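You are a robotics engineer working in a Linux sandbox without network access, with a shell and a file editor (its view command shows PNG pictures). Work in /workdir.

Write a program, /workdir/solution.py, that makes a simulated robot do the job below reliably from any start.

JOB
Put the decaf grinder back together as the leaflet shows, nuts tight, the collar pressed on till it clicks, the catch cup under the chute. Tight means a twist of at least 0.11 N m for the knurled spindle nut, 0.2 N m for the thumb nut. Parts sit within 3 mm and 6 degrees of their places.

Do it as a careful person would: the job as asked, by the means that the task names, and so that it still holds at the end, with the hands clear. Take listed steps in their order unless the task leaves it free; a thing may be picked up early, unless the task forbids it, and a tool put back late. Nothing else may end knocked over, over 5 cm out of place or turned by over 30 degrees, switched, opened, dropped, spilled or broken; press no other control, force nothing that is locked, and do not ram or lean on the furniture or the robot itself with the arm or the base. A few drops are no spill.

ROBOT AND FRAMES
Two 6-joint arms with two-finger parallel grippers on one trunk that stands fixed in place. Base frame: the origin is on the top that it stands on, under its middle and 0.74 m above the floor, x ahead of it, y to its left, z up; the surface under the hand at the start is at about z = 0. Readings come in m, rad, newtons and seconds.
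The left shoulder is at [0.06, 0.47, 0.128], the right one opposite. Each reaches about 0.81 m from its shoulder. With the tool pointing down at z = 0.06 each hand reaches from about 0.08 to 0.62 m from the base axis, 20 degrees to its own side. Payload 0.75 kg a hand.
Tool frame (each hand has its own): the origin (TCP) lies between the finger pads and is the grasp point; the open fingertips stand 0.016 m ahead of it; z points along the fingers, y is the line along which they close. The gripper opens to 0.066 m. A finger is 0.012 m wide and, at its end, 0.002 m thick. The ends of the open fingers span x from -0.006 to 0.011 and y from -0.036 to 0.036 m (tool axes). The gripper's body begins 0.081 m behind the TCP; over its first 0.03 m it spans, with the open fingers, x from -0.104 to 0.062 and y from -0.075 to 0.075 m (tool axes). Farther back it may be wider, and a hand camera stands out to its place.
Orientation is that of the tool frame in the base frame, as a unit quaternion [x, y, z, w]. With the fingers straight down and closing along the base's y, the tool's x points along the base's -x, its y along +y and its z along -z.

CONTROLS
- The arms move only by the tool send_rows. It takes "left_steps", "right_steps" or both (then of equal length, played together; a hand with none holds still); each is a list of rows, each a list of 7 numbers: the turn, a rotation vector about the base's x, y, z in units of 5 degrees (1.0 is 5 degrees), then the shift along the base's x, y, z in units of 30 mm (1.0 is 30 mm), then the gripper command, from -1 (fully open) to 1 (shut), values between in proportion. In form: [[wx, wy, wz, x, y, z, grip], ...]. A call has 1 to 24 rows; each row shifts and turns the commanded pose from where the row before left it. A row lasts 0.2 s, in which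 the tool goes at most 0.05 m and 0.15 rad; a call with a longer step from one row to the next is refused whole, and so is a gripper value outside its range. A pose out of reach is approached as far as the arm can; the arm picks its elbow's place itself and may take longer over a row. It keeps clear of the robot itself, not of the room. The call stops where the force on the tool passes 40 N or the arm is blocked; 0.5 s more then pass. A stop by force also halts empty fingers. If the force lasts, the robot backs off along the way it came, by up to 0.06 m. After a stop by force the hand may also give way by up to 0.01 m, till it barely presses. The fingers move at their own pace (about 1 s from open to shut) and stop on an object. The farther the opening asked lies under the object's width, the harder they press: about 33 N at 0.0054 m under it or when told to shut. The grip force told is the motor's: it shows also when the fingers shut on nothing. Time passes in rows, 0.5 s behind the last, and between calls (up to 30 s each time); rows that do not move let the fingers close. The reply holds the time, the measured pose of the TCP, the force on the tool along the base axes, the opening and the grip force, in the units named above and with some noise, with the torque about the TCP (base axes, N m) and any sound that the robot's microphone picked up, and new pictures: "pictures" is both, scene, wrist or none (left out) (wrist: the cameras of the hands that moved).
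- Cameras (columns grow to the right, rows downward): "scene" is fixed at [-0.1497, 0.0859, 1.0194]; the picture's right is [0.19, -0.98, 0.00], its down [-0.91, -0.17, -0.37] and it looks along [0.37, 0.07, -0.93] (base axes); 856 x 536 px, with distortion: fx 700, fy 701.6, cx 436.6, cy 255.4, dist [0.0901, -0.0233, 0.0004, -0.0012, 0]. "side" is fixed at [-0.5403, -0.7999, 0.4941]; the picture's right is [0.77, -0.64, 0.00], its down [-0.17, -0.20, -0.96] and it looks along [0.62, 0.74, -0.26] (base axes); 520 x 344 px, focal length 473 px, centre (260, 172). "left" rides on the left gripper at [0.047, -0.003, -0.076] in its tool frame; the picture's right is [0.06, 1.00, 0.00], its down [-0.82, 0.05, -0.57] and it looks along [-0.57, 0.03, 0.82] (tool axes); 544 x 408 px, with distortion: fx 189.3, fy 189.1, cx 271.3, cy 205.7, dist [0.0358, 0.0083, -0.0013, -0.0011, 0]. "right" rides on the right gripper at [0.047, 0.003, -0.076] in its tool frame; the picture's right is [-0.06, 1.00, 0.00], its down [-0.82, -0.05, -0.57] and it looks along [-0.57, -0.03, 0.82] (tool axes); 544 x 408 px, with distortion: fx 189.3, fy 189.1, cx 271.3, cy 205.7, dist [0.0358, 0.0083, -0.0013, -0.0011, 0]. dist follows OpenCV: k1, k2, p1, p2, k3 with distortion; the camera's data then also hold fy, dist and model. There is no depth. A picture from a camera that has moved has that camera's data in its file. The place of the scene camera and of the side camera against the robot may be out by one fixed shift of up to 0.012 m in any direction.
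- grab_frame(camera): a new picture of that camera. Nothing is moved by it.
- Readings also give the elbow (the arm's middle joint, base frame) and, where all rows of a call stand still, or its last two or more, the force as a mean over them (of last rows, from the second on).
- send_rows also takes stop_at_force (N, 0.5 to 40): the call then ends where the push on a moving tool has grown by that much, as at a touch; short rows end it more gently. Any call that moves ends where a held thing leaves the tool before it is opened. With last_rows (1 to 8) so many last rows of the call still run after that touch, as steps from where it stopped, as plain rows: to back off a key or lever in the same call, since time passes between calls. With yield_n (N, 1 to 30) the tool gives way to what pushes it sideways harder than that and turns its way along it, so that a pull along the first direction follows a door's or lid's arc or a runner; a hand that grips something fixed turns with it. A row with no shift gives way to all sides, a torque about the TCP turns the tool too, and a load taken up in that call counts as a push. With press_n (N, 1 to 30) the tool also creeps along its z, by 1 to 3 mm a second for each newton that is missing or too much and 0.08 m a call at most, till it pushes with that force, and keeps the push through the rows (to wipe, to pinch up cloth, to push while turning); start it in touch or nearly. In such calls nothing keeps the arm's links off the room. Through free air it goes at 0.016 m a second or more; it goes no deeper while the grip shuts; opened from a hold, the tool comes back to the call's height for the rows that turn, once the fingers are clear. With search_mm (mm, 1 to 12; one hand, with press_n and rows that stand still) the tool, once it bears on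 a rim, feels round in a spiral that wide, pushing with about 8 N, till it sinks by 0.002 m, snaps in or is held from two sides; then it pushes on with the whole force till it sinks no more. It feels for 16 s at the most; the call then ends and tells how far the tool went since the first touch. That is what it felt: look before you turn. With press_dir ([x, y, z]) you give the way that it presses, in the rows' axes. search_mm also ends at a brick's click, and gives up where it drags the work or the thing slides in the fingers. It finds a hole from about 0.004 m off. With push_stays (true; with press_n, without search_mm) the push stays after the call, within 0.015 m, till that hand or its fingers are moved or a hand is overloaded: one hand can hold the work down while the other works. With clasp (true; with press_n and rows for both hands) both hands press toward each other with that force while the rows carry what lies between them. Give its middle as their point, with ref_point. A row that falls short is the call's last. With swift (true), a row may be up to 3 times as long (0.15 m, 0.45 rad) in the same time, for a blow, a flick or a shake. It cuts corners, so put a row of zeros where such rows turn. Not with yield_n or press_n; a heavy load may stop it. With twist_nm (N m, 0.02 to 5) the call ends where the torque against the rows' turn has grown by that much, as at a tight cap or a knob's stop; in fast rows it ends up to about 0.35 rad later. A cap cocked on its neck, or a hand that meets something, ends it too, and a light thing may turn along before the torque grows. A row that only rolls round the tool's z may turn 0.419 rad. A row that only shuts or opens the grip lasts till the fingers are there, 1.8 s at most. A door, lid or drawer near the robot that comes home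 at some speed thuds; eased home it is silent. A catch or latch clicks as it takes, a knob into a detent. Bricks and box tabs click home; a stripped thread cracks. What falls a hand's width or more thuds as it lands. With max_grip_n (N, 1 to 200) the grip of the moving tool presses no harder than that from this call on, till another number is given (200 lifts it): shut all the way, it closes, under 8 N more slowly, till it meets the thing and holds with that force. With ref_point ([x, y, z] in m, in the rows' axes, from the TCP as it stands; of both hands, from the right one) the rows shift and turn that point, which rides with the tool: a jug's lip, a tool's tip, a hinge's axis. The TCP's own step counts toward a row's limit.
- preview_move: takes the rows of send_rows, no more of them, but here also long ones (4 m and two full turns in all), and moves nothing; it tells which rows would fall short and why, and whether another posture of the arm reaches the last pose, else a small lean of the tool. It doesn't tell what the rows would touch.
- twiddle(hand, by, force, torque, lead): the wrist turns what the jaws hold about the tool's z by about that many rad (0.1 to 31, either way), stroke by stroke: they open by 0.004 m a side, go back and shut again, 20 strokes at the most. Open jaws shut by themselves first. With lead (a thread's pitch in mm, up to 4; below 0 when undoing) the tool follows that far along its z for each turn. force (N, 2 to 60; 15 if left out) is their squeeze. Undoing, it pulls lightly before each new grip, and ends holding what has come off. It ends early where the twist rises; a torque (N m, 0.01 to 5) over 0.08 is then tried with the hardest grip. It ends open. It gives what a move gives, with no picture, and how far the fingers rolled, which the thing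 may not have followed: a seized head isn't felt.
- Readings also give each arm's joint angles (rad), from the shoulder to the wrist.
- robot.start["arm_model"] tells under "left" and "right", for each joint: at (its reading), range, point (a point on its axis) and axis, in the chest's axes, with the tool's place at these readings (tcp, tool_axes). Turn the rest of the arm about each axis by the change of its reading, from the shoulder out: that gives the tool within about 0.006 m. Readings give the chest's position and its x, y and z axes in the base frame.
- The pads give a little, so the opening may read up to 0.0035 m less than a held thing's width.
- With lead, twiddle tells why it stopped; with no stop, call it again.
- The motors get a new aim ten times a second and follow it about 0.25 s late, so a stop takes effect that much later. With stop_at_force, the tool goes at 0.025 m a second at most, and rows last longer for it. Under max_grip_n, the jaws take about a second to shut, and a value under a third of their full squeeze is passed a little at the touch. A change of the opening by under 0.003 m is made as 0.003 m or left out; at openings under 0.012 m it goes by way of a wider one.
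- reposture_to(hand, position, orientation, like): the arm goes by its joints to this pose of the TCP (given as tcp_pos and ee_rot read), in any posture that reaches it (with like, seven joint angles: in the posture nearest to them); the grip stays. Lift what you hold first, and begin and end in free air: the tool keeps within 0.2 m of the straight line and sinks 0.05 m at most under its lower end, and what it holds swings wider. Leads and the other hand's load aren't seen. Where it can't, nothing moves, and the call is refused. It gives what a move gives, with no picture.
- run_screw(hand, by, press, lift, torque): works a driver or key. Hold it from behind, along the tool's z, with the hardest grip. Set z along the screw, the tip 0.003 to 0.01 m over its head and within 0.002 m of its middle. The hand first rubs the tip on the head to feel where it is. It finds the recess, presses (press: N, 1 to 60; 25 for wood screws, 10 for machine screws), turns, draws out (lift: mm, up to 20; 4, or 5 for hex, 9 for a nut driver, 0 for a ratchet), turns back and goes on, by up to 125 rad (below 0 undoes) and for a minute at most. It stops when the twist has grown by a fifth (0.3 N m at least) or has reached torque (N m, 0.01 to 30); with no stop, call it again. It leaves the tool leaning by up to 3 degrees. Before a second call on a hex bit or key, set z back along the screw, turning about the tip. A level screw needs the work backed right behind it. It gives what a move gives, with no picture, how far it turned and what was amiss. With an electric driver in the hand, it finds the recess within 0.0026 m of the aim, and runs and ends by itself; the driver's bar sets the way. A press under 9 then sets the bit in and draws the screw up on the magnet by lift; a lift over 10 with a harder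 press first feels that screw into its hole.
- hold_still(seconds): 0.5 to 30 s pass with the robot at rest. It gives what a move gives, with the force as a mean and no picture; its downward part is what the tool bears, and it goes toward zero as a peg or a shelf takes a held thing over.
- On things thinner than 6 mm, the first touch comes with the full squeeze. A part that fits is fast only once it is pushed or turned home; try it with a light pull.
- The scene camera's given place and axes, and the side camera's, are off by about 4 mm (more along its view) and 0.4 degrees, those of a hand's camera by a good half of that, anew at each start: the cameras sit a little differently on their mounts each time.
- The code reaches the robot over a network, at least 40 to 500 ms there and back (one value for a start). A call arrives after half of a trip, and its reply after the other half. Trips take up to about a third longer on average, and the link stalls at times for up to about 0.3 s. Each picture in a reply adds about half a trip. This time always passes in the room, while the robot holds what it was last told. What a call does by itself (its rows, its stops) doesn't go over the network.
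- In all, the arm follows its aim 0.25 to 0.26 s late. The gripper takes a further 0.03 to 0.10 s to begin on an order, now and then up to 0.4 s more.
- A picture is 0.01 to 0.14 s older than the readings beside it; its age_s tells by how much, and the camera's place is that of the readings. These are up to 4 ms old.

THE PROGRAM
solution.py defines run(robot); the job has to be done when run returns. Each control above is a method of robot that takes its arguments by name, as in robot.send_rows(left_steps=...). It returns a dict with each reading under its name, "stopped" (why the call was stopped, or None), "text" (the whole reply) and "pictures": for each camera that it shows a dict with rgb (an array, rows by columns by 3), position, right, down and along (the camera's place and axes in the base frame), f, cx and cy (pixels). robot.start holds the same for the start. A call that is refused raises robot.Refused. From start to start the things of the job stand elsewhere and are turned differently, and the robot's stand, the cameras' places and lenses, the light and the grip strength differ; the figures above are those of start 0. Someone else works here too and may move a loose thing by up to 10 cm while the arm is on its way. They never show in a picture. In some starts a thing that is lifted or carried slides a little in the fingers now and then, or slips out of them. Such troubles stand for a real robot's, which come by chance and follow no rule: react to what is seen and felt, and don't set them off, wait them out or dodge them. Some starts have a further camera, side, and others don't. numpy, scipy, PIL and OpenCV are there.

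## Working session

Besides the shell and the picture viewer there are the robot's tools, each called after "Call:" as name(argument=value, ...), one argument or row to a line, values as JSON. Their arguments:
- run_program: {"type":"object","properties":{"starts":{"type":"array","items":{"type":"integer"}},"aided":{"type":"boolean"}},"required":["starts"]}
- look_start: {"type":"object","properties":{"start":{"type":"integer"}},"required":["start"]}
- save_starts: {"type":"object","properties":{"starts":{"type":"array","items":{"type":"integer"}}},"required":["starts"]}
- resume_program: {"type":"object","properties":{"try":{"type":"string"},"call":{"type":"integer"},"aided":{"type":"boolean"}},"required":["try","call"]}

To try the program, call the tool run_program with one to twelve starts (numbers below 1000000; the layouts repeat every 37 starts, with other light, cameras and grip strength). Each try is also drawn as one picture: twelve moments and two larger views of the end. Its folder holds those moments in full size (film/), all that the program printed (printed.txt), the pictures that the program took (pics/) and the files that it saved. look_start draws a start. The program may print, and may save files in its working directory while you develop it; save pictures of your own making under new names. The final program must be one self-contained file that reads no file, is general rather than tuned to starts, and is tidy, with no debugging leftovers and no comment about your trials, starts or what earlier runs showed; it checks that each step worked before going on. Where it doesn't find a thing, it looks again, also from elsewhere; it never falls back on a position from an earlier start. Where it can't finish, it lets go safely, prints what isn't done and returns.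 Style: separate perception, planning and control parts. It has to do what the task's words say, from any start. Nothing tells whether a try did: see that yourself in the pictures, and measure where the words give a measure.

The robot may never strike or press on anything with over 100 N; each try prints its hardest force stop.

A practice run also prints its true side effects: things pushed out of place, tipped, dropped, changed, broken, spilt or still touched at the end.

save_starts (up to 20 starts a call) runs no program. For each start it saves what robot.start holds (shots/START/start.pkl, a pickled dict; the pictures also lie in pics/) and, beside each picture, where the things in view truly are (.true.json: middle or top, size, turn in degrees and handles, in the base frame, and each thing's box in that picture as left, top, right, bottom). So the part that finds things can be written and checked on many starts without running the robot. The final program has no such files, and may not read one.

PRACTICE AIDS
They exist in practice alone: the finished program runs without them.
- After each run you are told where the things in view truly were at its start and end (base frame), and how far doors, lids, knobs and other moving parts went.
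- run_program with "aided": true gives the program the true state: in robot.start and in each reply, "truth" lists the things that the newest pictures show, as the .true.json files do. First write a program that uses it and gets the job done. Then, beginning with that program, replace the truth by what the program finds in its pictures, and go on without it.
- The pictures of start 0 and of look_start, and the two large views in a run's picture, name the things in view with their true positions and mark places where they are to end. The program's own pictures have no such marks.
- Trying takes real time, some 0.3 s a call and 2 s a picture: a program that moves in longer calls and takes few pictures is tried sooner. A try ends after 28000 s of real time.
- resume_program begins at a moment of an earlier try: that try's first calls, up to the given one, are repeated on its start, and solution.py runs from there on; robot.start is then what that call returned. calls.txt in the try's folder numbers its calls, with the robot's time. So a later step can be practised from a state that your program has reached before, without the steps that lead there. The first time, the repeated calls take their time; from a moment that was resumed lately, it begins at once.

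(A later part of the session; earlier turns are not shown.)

```bash
cd /workdir; wc -l src/*.py dev/*.py; cat dev/mk.sh; cat src/a_geometry.py src/b_robot.py
```

```text
   137 src/a_geometry.py
   110 src/b_robot.py
   345 src/c_grinder.py
   177 src/d_fit.py
   133 src/e_survey.py
   137 src/f_overhead.py
   188 src/g_bench.py
   397 src/k_plan.py
   331 src/m_arm.py
   455 src/p_job.py
    11 src/z_run.py
    28 dev/a1.py
    29 dev/a2.py
    31 dev/a3.py
    18 dev/a4.py
     7 dev/a5.py
    18 dev/a6.py
    41 dev/a7.py
    23 dev/a8.py
    16 dev/b1.py
    12 dev/b2.py
    21 dev/b3.py
   118 dev/ba.py
    18 dev/c1.py
    15 dev/c2.py
    10 dev/c3.py
     7 dev/c4.py
    15 dev/c5.py
    16 dev/c6.py
     6 dev/c7.py
     9 dev/c8.py
     4 dev/c9.py
     8 dev/d1.py
    16 dev/d2.py
    16 dev/d3.py
    13 dev/d4.py
    15 dev/d5.py
     5 dev/d6.py
    11 dev/d7.py
    13 dev/dlib.py
    10 dev/e1.py
    34 dev/e2.py
    37 dev/e3.py
    23 dev/e4.py
    20 dev/e5.py
    24 dev/e_flip.py
     9 dev/e_go.py
     1 dev/e_res.py
    20 dev/e_self.py
    40 dev/e_top.py
    21 dev/e_up.py
    46 dev/geo.py
   121 dev/h.py
    22 dev/k1.py
    10 dev/k2.py
    14 dev/k3.py
     8 dev/k4.py
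    20 dev/k5.py
    16 dev/k6.py
     9 dev/k7.py
     4 dev/k8.py
    27 dev/kin.py
    16 dev/l1.py
    36 dev/lib.py
    16 dev/mont.py
     8 dev/old.py
    36 dev/p1.py
     9 dev/p2.py
    22 dev/p3.py
     7 dev/p4.py
    14 dev/p5.py
    10 dev/q1.py
     1 dev/r.py
    18 dev/s1.py
     9 dev/s2.py
    12 dev/s3.py
    17 dev/s4.py
     7 dev/s5.py
    22 dev/s6.py
    19 dev/s7.py
     6 dev/s8.py
    14 dev/s9.py
    43 dev/sba.py
     7 dev/show.py
     8 dev/st.py
    19 dev/t1.py
    10 dev/t10.py
     7 dev/t11.py
    21 dev/t12.py
    22 dev/t13.py
    32 dev/t14.py
    11 dev/t15.py
     9 dev/t16.py
    13 dev/t17.py
    52 dev/t18.py
    12 dev/t19.py
    14 dev/t2.py
    10 dev/t3.py
    23 dev/t4.py
    18 dev/t5.py
    11 dev/t6.py
     5 dev/t7.py
     8 dev/t8.py
    10 dev/t9.py
     8 dev/tr.py
     8 dev/tr2.py
    24 dev/x0.py
    19 dev/x1.py
    19 dev/x2.py
    14 dev/x3.py
    75 dev/x4.py
    23 dev/x5.py
    15 dev/x6.py
    24 dev/x7.py
     9 dev/x8.py
    20 dev/x9.py
    25 dev/xlib.py
  4463 total
#!/bin/bash
# mk.sh [dev files...] : builds solution.py
cd /workdir; cat src/[a-y]_*.py > solution.py; for f in "$@"; do cat $f >> solution.py; done; python3 -m py_compile solution.py && rm -rf __pycache__
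"""Put the decaf grinder back together as its leaflet shows.

The file has six parts: geometry, the models of robot and grinder, perception, planning, control, and the job.
Lengths are in metres and poses are 4 x 4 matrices. A twist is a turn (rotation vector) followed by a shift.
"""
from contextlib import suppress
from copy import copy
from dataclasses import dataclass, replace
from functools import cache
from itertools import cycle, islice, product

import cv2
import numpy as np
from scipy.linalg import block_diag
from scipy.optimize import linear_sum_assignment
from scipy.spatial import ConvexHull
from scipy.spatial.transform import Rotation

MM = 0.001
DOWN = np.array([0.0, 0.0, -1.0])


class Stuck(Exception):
    """The job cannot go on."""


class Mishap(Exception):
    """A try at a step has failed, and the step has to begin again."""


class Slipped(Mishap):
    """A part has left the fingers."""


# ======================================================================================================================
# Geometry
# ======================================================================================================================

def pose(turn=(0, 0, 0), shift=(0, 0, 0)):
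    matrix = np.eye(4)
    matrix[:3, :3] = cv2.Rodrigues(np.array(turn, float))[0]
    matrix[:3, 3] = shift
    return matrix


def upright(x=0.0, y=0.0, z=0.0, yaw=0.0):
    return pose((0, 0, yaw), (x, y, z))


def twisted(twist):
    return pose(twist[:3], twist[3:])


def inverse(matrix):
    result = np.eye(4)
    result[:3, :3] = matrix[:3, :3].T
    result[:3, 3] = -matrix[:3, :3].T @ matrix[:3, 3]
    return result


def carry(matrix, points):
    return np.asarray(points, float) @ matrix[:3, :3].T + matrix[:3, 3]


def turn_of(rotation):
    return Rotation.from_matrix(rotation[:3, :3]).as_rotvec()


def twist_between(first, second):
    """The twist, in the axes of the first pose, that leads to the second."""
    step = inverse(first) @ second
    return np.r_[turn_of(step), step[:3, 3]]


def adjoint(matrix):
    """Maps small twists in the axes of a pose to twists in the axes of its parent."""
    result = np.zeros((6, 6))
    result[:3, :3] = result[3:, 3:] = matrix[:3, :3]
    result[3:, :3] = np.cross(matrix[:3, 3], matrix[:3, :3].T).T
    return result


def lifted(matrix, height):
    return upright(z=height) @ matrix


def heading(vector):
    return np.arctan2(vector[1], vector[0])


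def wrapped(angle, period=2 * np.pi):
    return (angle + period / 2) % period - period / 2


def gap(first, second):
    """Distance between two places, seen from above."""
    return np.hypot(first[0] - second[0], first[1] - second[1])


def circle(radius, z=0.0, count=12, centre=(0.0, 0.0)):
    angles = np.arange(count) * 2 * np.pi / count
    return np.c_[centre[0] + radius * np.cos(angles), centre[1] + radius * np.sin(angles), np.full(count, z)]


def corners(low, high):
    return np.array(list(product(*zip(low, high))), float)


class Solid:
    """A convex body, given by its corners."""

    def __init__(self, points, margin=0.0):
        self.points = np.asarray(points, float)
        planes = np.unique(ConvexHull(self.points).equations.round(7), axis=0)
        self.normals, self.offsets = planes[:, :3], planes[:, 3] - margin

    def moved(self, place):
        solid = copy(self)
        solid.points, solid.normals = carry(place, self.points), self.normals @ place[:3, :3].T
        solid.offsets = self.offsets - solid.normals @ place[:3, 3]
        return solid

    def gap(self, point):
        return (self.normals @ point + self.offsets).max()

    def hides(self, eye, points):
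        """Which of the points the eye cannot see past this body."""
        start = self.normals @ eye + self.offsets
        slope = (points - eye) @ self.normals.T
        crossing = -start / np.where(np.abs(slope) < 1e-12, 1e-12, slope)
        enters = np.where(slope < 0, crossing, 0).max(axis=1)
        leaves = np.where(slope >= 0, crossing, 1).min(axis=1)
        return enters < np.minimum(leaves, 1) - 1e-3


def cylinder(radius, height, margin=0.0):
    return Solid(np.r_[circle(1.02 * radius), circle(1.02 * radius, height)], margin)


# ======================================================================================================================
# Model of the robot
# ======================================================================================================================

SIDES = ("left", "right")
MIRROR = {"left": -1.0, "right": 1.0}
SHOULDER = {"left": np.array([0.06, 0.47, 0.128]), "right": np.array([0.06, -0.47, 0.128])}
UPPER_ARM, FOREARM, HAND = np.array([0.05955, 0.0, 0.3]), 0.3, 0.1997
JOINTS_LOW = np.array([-2.9, -1.6, 0.5, -2.6, 0.25, -2.95])
JOINTS_HIGH = np.array([2.9, 1.16, 2.85, 2.6, 2.14, 2.95])
FULL_OPENING = 0.066
FINGERTIP = 16.3 * MM
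FINGER = np.array([[8.68, 0.15, 16.35], [-1.75, 0.13, 16.34], [19.82, 24.1, -38.91], [-25.17, 6.2, -53.72],
                   [-1.7, 2.0, 16.3], [8.7, 2.0, 16.3], [-27.0, 28.0, -54.0], [21.0, 42.0, -60.0],
                   [-28.0, 42.0, -78.0], [21.0, 42.0, -78.0], [-28.0, 8.0, -78.0], [10.0, 12.0, -78.0]]) * MM
FINGER_SOLID = Solid(FINGER, margin=1.2 * MM)


def camera_mount(side):
    """Where a hand's camera is meant to sit in the tool frame."""
    roll = np.radians(90 + 3.46 * MIRROR[side])
    return pose((0, 0, roll), (47.0 * MM, 2.82 * MM * MIRROR[side], -76.0 * MM)) @ pose((np.radians(-35.13), 0, 0))


def finger_poses(opening):
    """The frames of both fingers in the tool frame; the second is mirrored."""
    return [np.diag([1.0, sign, 1.0, 1.0]) @ upright(y=opening / 2) for sign in (1, -1)]


def links(side, joints):
    """The frame of each joint of an arm, and last the tool's."""
    mirror = MIRROR[side]
    steps = [((0, 0, mirror * joints[0]), SHOULDER[side]), ((0, joints[1], 0), (0, 0, 0)),
             ((0, joints[2], 0), UPPER_ARM), ((0, 0, mirror * joints[3]), (0, 0, FOREARM)),
             ((0, joints[4], 0), (0, 0, 0)), ((0, 0, mirror * joints[5]), (0, 0, 0)), ((0, 0, 0), (0, 0, HAND))]
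    frames = [np.eye(4)]
    for turn, shift in steps:
        frames.append(frames[-1] @ pose(turn, shift))
    return frames[1:]


def forward(side, joints):
    return links(side, joints)[-1]


def joint_twists(side, joints):
    """The tool's pose, and the twist in its own axes that each joint gives it."""
    *frames, tool = links(side, joints)
    axes = np.array([frame[:3, 1] if k in (1, 2, 4) else MIRROR[side] * frame[:3, 2] for k, frame in enumerate(frames)])
    shifts = np.cross(axes, [tool[:3, 3] - frame[:3, 3] for frame in frames])
    return tool, np.vstack([(axes @ tool[:3, :3]).T, (shifts @ tool[:3, :3]).T])


def backward(side, tool):
    """The joint angles, elbow up, that give a tool pose; the arm is stretched where it is too short."""
    wrist = tool[:3, 3] - HAND * tool[:3, 2] - SHOULDER[side]
    upper, kink = np.linalg.norm(UPPER_ARM), np.arctan2(UPPER_ARM[0], UPPER_ARM[2])
    bend = np.arccos(np.clip((wrist @ wrist - upper ** 2 - FOREARM ** 2) / (2 * upper * FOREARM), -1, 1))
    lean = np.arctan2(np.hypot(*wrist[:2]), wrist[2]) - np.arctan2(FOREARM * np.sin(bend), upper + FOREARM * np.cos(bend))
    hand = (pose((0, 0, heading(wrist))) @ pose((0, lean + bend, 0)))[:3, :3].T @ tool[:3, :3]
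    mirror = MIRROR[side]
    return np.array([mirror * heading(wrist), lean - kink, bend + kink, mirror * np.arctan2(hand[1, 2], hand[0, 2]),
                     np.arccos(np.clip(hand[2, 2], -1, 1)), mirror * np.arctan2(hand[2, 1], -hand[2, 0])])


def joint_room(joints):
    """How far the nearest joint is from the end of its useful range."""
    return min((joints - JOINTS_LOW).min(), (JOINTS_HIGH - joints).min())


def pointing_down(place, yaw=0.0, tilt=0.0):
    """A tool pose. The camera looks along the heading yaw; tilt swings the fingers forward that way."""
    return pose((0, 0, yaw), place) @ pose((0, np.pi - tilt, 0))


def box_points(low, high, spacing=0.018):
    """Points on the faces of a box."""
    points = np.array(list(product(*[np.linspace(a, b, 2 + int((b - a) / spacing)) for a, b in zip(low, high)])))
    return points[((points == low) | (points == high)).any(axis=1)]


def finger_points():
    heights = np.array([11, 3, -6, -17, -30, -45, -60, -76])
    back, front, outside = (np.interp(-heights, (-16.3, 39, 60), sizes)
                            for sizes in ((-1.8, -22, -28), (8.7, 20, 21), (2, 24, 42)))
    return np.array([[a + share * (b - a), y, z] for a, b, outer, z in zip(back, front, outside, heights)
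                     for share in (0, 0.5, 1) for y in (0, outer)]) * MM


HAND_BOXES = np.array([[[-38, -75, -150], [38, 75, -80]], [[30, -22, -110], [63, 22, -66]],
                       [[-105, -26, -150], [-38, 26, -92]]]) * MM
HAND_POINTS, FINGER_POINTS = np.concatenate([box_points(*box) for box in HAND_BOXES]), finger_points()
PLINTHS = [solid.moved(upright(*SHOULDER[side][:2])) for side in SIDES
           for solid in (cylinder(0.108, 0.02), cylinder(0.062, 0.17))]
TRUNK = cylinder(0.055, 1.0)
# The robot refuses moves that come this near to its own plinths.
KEEP_OUT = [solid.moved(upright(*SHOULDER[side][:2])) for side in SIDES
            for solid in (Solid(np.r_[circle(0.122, 0.0, 24), circle(0.116, 0.079, 24)]), cylinder(0.062, 0.17))]


def arm_balls(side, joints, tool, opening):
    """Centres and radii of balls that cover an arm, with the room that each of its parts needs."""
    frames = links(side, joints)
    shoulder, elbow, wrist = (frames[k][:3, 3] for k in (1, 2, 4))
    bones = np.r_[np.linspace(shoulder, elbow, 6)[4:], np.linspace(elbow, wrist, 9), np.linspace(wrist, tool[:3, 3], 9)[1:3]]
    fingers = np.concatenate([carry(tool @ frame, FINGER_POINTS) for frame in finger_poses(opening)])
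    return (np.r_[bones, carry(tool, HAND_POINTS), fingers],
            np.repeat([0.05, 0.007, 0.0025], [len(bones), len(HAND_POINTS), len(fingers)]))
```

```bash
cd /workdir; cat src/c_grinder.py
```

```text
# ======================================================================================================================
# Model of the grinder
# ======================================================================================================================

def rim(radius, z, centre=(0.0, 0.0)):
    """Points and tangents of a level circle; a negative radius gives the edge of a hole."""
    points = circle(abs(radius), z, int(np.clip(abs(radius) / (0.35 * MM), 16, 56)), centre)
    tangents = np.cross([0, 0, 1], points - [*centre, z]) / radius
    return points, tangents


def line(start, end, count):
    start, end = np.array(start, float), np.array(end, float)
    points = start + ((np.arange(count) + 0.5) / count)[:, None] * (end - start)
    return points, np.tile((end - start) / np.linalg.norm(end - start), (count, 1))


def strip(start, end, width, count):
    """Both long edges of a level strip."""
    start, end = np.array(start, float), np.array(end, float)
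    across = np.cross(end - start, [0, 0, 1]) * width / 2 / np.linalg.norm(end - start)
    return joined([line(start + across, end + across, count), line(end - across, start - across, count)])


def joined(edges):
    return tuple(np.concatenate(column) for column in zip(*edges))


def chosen(edges, keep):
    return edges[0][keep], edges[1][keep]


def box_outline(low, high, rounding, eye, axes):
    """Those edges of a rounded box, along the given axes, that stand against the background for this eye."""
    low, high = np.array(low) + rounding, np.array(high) - rounding
    edges = [(np.zeros((0, 3)), np.zeros((0, 3)))]
    for axis, first, second in product(axes, (-1, 1), (-1, 1)):
        across, signs = [(axis + 1) % 3, (axis + 2) % 3], np.array([first, second])
        start = low.copy()
        start[across] = np.where(signs > 0, high[across], low[across])
        toward = (eye - start)[across] * signs
        options = wrapped(heading(toward) + np.array([-1, 1]) * np.arccos(min(1, rounding / np.hypot(*toward))))
        angle = options[np.abs(options - np.pi / 4).argmin()]
        if 0.1 < angle < np.pi / 2 - 0.1:
            outward = np.zeros(3)
            outward[across] = signs * [np.cos(angle), np.sin(angle)]
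            ends = [start + rounding * outward, start + rounding * outward + np.eye(3)[axis] * (high - low)[axis]]
            order = 1 if np.cross(ends[1] - ends[0], eye - start) @ outward > 0 else -1
            edges.append(line(*ends[::order], max(4, int((high - low)[axis] / (8 * MM)))))
    return joined(edges)


class Motor:
    """The motor in its own frame: the origin lies under the middle of the plate, and the chute points along -y."""
    plate = np.array([[-94.8, -90.6, 0.0], [94.8, 90.6, 13.4]]) * MM
    body = np.array([[-87.4, -18.5, 0.0], [87.4, 85.6, 100.0]]) * MM
    plate_rounding, body_rounding = 6.6 * MM, 8.9 * MM
    spindle = np.array([0.0, 31.0, 154.1]) * MM
    stud = np.array([66.0, 31.0, 119.3]) * MM
    spindle_tip, stud_tip = 3.2 * MM, 3.1 * MM
    rail_end = np.array([29.4, -73.0, 19.0]) * MM
    rail_width = 3.65 * MM
    cup_stop = -24.0 * MM
    tint = (-0.35, -0.36, -0.41)
    chute = np.array([[-8.0, -50.0, 77.0], [8.0, -18.0, 100.0]]) * MM
    blocks = [Solid(corners(*body), 2 * MM), Solid(corners(*chute), 2 * MM)]

    def __init__(self):
        self.bare_posts = [self.spindle, self.stud, self.stud * [-1, 1, 1]]
        self.fitted, self.covers = [], {}
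        self.solids = [Solid(corners(*box)) for box in (self.plate, self.body, self.chute)]
        self.solids += [cylinder(4 * MM, post[2] + MM).moved(upright(*post[:2])) for post in self.bare_posts]
        self.solids.append(Solid(corners(self.rail_end * [-1.07, 1, 0], self.rail_end * [1.07, 0, 1])))

    def cover(self, step, height):
        """Notes that a step's part stands on the motor, with its foot at a height."""
        self.bare_posts = [post for post in self.bare_posts
                           if gap(post, step.place) > 0.01 or post[2] > height + step.kind.height + 0.01]
        self.covers[step] = [solid.moved(step.at(height)) for solid in step.kind.solids]

    def edges(self, eye):
        """The motor's own edges and those of the parts that sit firmly on it, as far as no part hides them."""
        edges = {None: self._own_edges(eye)}
        for step in self.fitted:
            if step.kind in FIRM_KINDS:
                foot = step.at(step.seat)[:3, 3]
                points, tangents = step.kind.edges(eye - foot)
                edges[step] = points + foot, tangents
        for owner, (step, solids) in product(list(edges), self.covers.items()):
            for solid in solids if step is not owner else []:
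                edges[owner] = chosen(edges[owner], ~solid.hides(eye, edges[owner][0]))
        return joined(edges.values())

    def _own_edges(self, eye):
        rails = [strip(end, [end[0], self.cup_stop - 3 * MM, end[2]], self.rail_width, 8)
                 for end in (self.rail_end, self.rail_end * [-1, 1, 1])]
        low = joined([box_outline(*self.plate, self.plate_rounding, eye, (0, 1)), *rails])
        edges = [chosen(low, ~np.any([block.hides(eye, low[0]) for block in self.blocks], axis=0))]
        body = box_outline(*self.body, self.body_rounding, eye, (0, 1, 2))
        behind = body[0] + (body[0] - eye) * ((body[0][:, 2] - self.plate[1, 2]) / (eye[2] - body[0][:, 2]))[:, None]
        edges.append(chosen(body, (np.abs(behind[:, :2]) > self.plate[1, :2] + 4 * MM).any(axis=1)))
        for post in self.bare_posts:
            tip = rim(self.stud_tip if post[0] else self.spindle_tip, post[2], post[:2])
            edges.append(chosen(tip, (tip[0] - post) @ (eye - post) < 0.06 * self.stud_tip * np.linalg.norm(eye - post)))
        return joined(edges)


class Leaflet:
    """The leaflet stands like a tent. The origin lies under the middle of its face's foot, and y points behind it."""
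    width, height, lean, depth = 0.42, 0.265, 0.152, 0.193
    tint = (0.45, -0.27, -0.37)
    solid = Solid([[x, *corner] for x, corner in product((-width / 2, width / 2), ((0, 0), (lean, height), (depth, 0)))])


class Fingers:
    """The edges of both fingers that the hand's own camera sees against the room."""

    def __init__(self, opening):
        tip, heel, front, back = FINGER[:4]
        one = joined([line(tip + 0.03 * (front - tip), tip + 0.7 * (front - tip), 16),
                      line(heel + 0.15 * (tip - heel), heel + 0.85 * (tip - heel), 6),
                      line(heel + 0.8 * (back - heel), heel + 0.03 * (back - heel), 16)])
        self.outline = joined([(carry(frame, one[0]), one[1] @ frame[:3, :3] * frame[1, 1])
                               for frame in finger_poses(opening)])

    def edges(self, _eye):
        return self.outline


class Kind:
    """A kind of loose part, standing upright on its own origin. Lengths are given in millimetres.

    rims: the radius and height of each edge that shows from above, the top's outer edge first.
    grip: its width where it is held, and the height of the fingertips then.
    tint: the colour of its top, as Overhead measures it.
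    """
    period, angle = None, 0.0

    def __init__(self, name, radius, height, rims, grip, tint):
        self.part, self.name, self.radius, self.height = self, name, radius * MM, height * MM
        self.rims = np.array(rims) * MM
        self.width, self.tip = np.array(grip) * MM
        self.tint = tint
        self.outline = joined([rim(*each) for each in self.rims] + self.details())
        self.crown = cylinder(self.rims[0, 0], self.rims[0, 1], margin=0.5 * MM)
        self.solids = [cylinder(self.radius, self.height)]

    @property
    def corners(self):
        return np.concatenate([solid.points for solid in self.solids])

    def details(self):
        return []

    def pinch_height(self, fingertips):
        return (fingertips + self.height) / 2

    def edges(self, eye):
        points = self.outline[0]
        return chosen(self.outline, (points[:, 2] > self.rims[0, 1] - MM) | ~self.crown.hides(eye, points))


class Tube(Kind):
    """A short tube with rounded rims, which are sharp only where they stand against the background."""

    def edges(self, eye):
        (outer, top), (hole, _) = self.rims
        head, foot, mouth, outlet = rim(outer, top), rim(outer, 0.0), rim(hole, top), rim(hole, MM)
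        facing = head[0][:, :2] @ eye[:2] / outer - outer
        at_top = outlet[0] + (eye - outlet[0]) * (top - MM) / (eye[2] - MM)
        return joined([chosen(head, facing < 0), chosen(foot, facing > 0), mouth,
                       chosen(outlet, np.hypot(*at_top[:, :2].T) < -hole - 0.8 * MM)])


class Housing(Kind):
    period = np.pi
    ear = np.array([66.0, 12.0, 8.0]) * MM

    def __init__(self, *sizes):
        super().__init__(*sizes)
        reach, radius, height = self.ear
        self.solids.append(Solid(corners((-reach - radius, -radius, 0), (reach + radius, radius, height))))

    def details(self):
        reach, radius, height = self.ear
        edges = []
        for x in (-reach, reach):
            eye = rim(radius, height, (x, 0))
            edges += [rim(-4.25 * MM, height, (x, 0)), chosen(eye, np.abs(eye[0][:, 0]) > reach - 0.7 * radius)]
        return edges


class Sweeper(Kind):
    period = np.pi / 2

    def details(self):
        return [strip(end * [0.6, 0.6, 1], end, 2.5 * MM, 5) for end in circle(16.5 * MM, self.height, 4)]


BEARING = Tube("brass bearing", 10.5, 8, [(10.45, 8), (-4.47, 8)], (21, 1.2), (0, -0.07, 0.41))
SWEEPER = Sweeper("sweeper", 17.4, 9, [(7.68, 9), (-4.42, 9), (17.45, 2.6)], (34.6, 1.0), (0.35, -0.27, -0.38))
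CONE = Kind("cone burr", 17.3, 20, [(8.92, 20), (-4.45, 20)], (34.6, 0.8), (-0.14, -0.24, -0.39))
BUSH = Tube("red bush", 8.8, 9, [(8.48, 9), (-4.44, 9)], (17.4, 1.2), (-0.46, 0.42, -0.3))
SPINDLE_NUT = Tube("knurled spindle nut", 10.6, 12, [(10.0, 12), (-4.28, 12)], (20.6, 2.0), (-0.76, -0.18, -0.32))
HOUSING = Housing("burr housing", 28.6, 34, [(28.38, 34), (-24.85, 34)], (57, 16), (0.04, -0.22, -0.34))
THUMB_NUT = Kind("thumb nut", 12.7, 14, [(12.5, 14), (-4.2, 14)], (25, 2.5), (0.1, -0.05, 0.43))
RING = Kind("ring burr", 24.2, 28, [(23.96, 28), (-18.22, 28)], (48, 20.5), (0, -0.24, -0.41))
COLLAR = Kind("grind collar", 32.7, 30, [(25.72, 30), (-20.3, 30), (32.43, 18.4)], (52, 21), (-0.58, -0.23, -0.41))
HOPPER = Kind("bean hopper", 29, 75, [(29.0, 75), (-26.15, 75)], (58, 52), (-0.13, 0.16, 0.22))
LID = Kind("knobbed lid", 29.2, 28, [(9.55, 27), (29.2, 8.7)], (20, 15), (-0.63, -0.28, -0.47))
CUP = Kind("catch cup", 26, 58, [(25.75, 57.4)], (51, 33), (0, -0.24, -0.37))
KINDS = (BEARING, SWEEPER, CONE, BUSH, SPINDLE_NUT, HOUSING, THUMB_NUT, RING, COLLAR, HOPPER, LID, CUP)
FIRM_KINDS = (SPINDLE_NUT, HOUSING, THUMB_NUT, COLLAR, HOPPER)


@dataclass
class Build:
    """A round part from all sides, in millimetres and degrees.

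    sides: the radius and height at the foot and at the top of each stretch of its outside, from the foot up.
    bores: the radius of the hole in its foot and in its top. waist: a height at which it is widest.
    rests: the angles by which it can tip over and come to rest.
    """
    sides: list
    bores: tuple
    waist: float
    rests: tuple


BUILDS = {BEARING: Build([(10.5, 0, 10.5, 8)], (4.45, 4.45), 5, (90,)),
          SWEEPER: Build([(17.4, 0, 17.4, 2.6), (7.7, 2.6, 7.7, 9)], (4.4, 4.4), 2, (90, 180)),
          CONE: Build([(17.3, 0, 17.3, 3), (17.3, 3, 8.9, 20)], (4.45, 4.45), 2.5, (116, 180)),
          BUSH: Build([(8.6, 0, 8.6, 9)], (4.45, 4.45), 5.5, (90,)),
          SPINDLE_NUT: Build([(10.3, 0, 10.3, 12)], (4.3, 4.3), 7, (90,)),
          THUMB_NUT: Build([(7.5, 0, 7.5, 6), (12.5, 6, 12.5, 14)], (4.2, 4.2), 10, (50, 90, 180)),
          RING: Build([(24, 0, 24, 28)], (18.2, 18.2), 16, (90,)),
          HOPPER: Build([(20, 0, 20, 11), (29, 11, 29, 75)], (17, 26.15), 45, (90, 180)),
          LID: Build([(25.7, 0, 25.7, 6), (29.2, 6, 29.2, 9), (5.5, 9, 5.5, 16), (10, 16, 10, 28)], (0, 0), 7.5, (135, 180)),
          CUP: Build([(25.75, 0, 25.75, 58)], (0, 24), 32, (90, 180))}


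class Fallen(Kind):
    """A round part that has tipped by an angle, with its top toward x. The origin lies on the floor under its waist."""

    def __init__(self, part, angle):
        build = BUILDS[part]
        self.part, self.angle, self.name, self.tint = part, angle, part.name, part.tint
        self.period = 2 * np.pi if np.sin(angle) > 0.01 else None
        self.sides = np.array(build.sides) * MM
        ends = np.unique(self.sides.reshape(-1, 2), axis=0)
        tipped = pose((0, angle, 0)) @ upright(z=-build.waist * MM)
        hull = carry(tipped, np.concatenate([circle(*end) for end in ends]))
        self.inner = lifted(tipped, -hull[:, 2].min())
        self.solids = [Solid(hull - [0, 0, hull[:, 2].min()])]
        self.radius, self.height, self.waist = np.hypot(*hull[:, :2].T).max(), np.ptp(hull[:, 2]), -hull[:, 2].min()
        self.width, self.tip = 2 * ends[:, 0].max(), max(MM, self.waist - 0.01)
        holes = [rim(-bore * MM, z) for bore, z in zip(build.bores, (0, part.height)) if bore]
        self.outline = joined([rim(*end) for end in ends] + holes)
        self.cores = [Solid(np.r_[circle(*side[:2], 24), circle(*side[2:], 24)], -0.15 * MM) for side in self.sides]

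    def pinch_height(self, fingertips):
        return max(fingertips, self.waist)

    def edges(self, eye):
        eye, edges = carry(inverse(self.inner), eye), [self.outline]
        for (foot, low, top, high), sign in product(self.sides, (-1, 1)):
            cosine = (foot - (foot - top) * (eye[2] - low) / (high - low)) / (np.hypot(*eye[:2]) + 1e-9)
            if abs(cosine) < 1:
                ends = carry(upright(yaw=heading(eye) + sign * np.arccos(cosine)), [[foot, 0, low], [top, 0, high]])
                edges.append(line(*ends[::sign], 2 + int((high - low) / (2.5 * MM))))
        edges = joined(edges)
        edges = chosen(edges, ~np.any([core.hides(eye, edges[0]) for core in self.cores], axis=0))
        if self.part is CUP and eye[2] > CUP.height:
            bore = BUILDS[CUP].bores[1] * MM
            floor = rim(-bore, 2 * MM)
            at_mouth = eye + (floor[0] - eye) * (eye[2] - CUP.height) / (eye[2] - 2 * MM)
            edges = joined([edges, chosen(floor, np.hypot(*at_mouth[:, :2].T) < bore - 2 * MM)])
        points, tangents = edges
        return carry(self.inner, points), tangents @ self.inner[:3, :3].T


fallen = cache(Fallen)


def forms(part):
    """All the ways in which a part may come to rest."""
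    return [fallen(part, np.radians(angle)) for angle in (0, *BUILDS[part].rests)] if part in BUILDS else [part]


class Step:
    """A step of the leaflet: where a part goes in the motor's frame. Lengths are given in millimetres.

    entry and seat: the heights of the part's foot where it first meets what it goes on, and where it is home.
    """

    def __init__(self, kind, place, entry, seat):
        self.kind, self.place, self.entry, self.seat = kind, np.array(place) * MM, entry * MM, seat * MM

    def at(self, height):
        return upright(*self.place, height)

    def path(self):
        """The part's poses, from where it hovers in free air to where the fingers let go."""
        return [self.at(self.entry + HOVER), self.at(self.entry), self.at(self.seat)]


class OverSpindle(Step):
    """A part that has to pass over the spindle before it meets its seat."""

    def path(self):
        return [self.at(max(self.entry, SPINDLE_TOP + 4 * MM) + HOVER), self.at(self.entry), self.at(self.seat)]


class Screwing(Step):
    """A nut. Its thread begins at the height start, and it has to end with the given twist."""
    PITCH, LIFT = 1.25 * MM, 1.5 * MM

    def __init__(self, kind, place, entry, start, seat, twist):
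        super().__init__(kind, place, entry, seat)
        self.start, self.twist = start * MM, twist


class Clicking(OverSpindle):
    """A part that is pressed home."""


class Sliding(Step):
    """A part that slides in along the motor's y."""
    RUN = 0.027

    def path(self):
        outside = upright(y=-self.RUN) @ self.at(self.entry)
        return [lifted(outside, Motor.body[1, 2]), lifted(outside, Motor.body[1, 2] / 2), outside, self.at(self.entry)]


HOVER = 0.025
SPINDLE, SPINDLE_TOP = (0, 31), 155 * MM
STEPS = (Step(BEARING, SPINDLE, 155, 100), Step(SWEEPER, SPINDLE, 155, 108), Step(CONE, SPINDLE, 155, 117),
         Step(BUSH, SPINDLE, 155, 137), Screwing(SPINDLE_NUT, SPINDLE, 155, 154.4, 146.8, 0.11),
         OverSpindle(HOUSING, SPINDLE, 120, 100),
         Screwing(THUMB_NUT, (-66, 31), 120, 115.5, 108, 0.2), Screwing(THUMB_NUT, (66, 31), 120, 115.5, 108, 0.2),
         OverSpindle(RING, SPINDLE, 134, 114), Clicking(COLLAR, SPINDLE, 140, 126),
         OverSpindle(HOPPER, SPINDLE, 156, 145), Step(LID, SPINDLE, 220, 213), Sliding(CUP, (0, -54.5), 15, 12))
```

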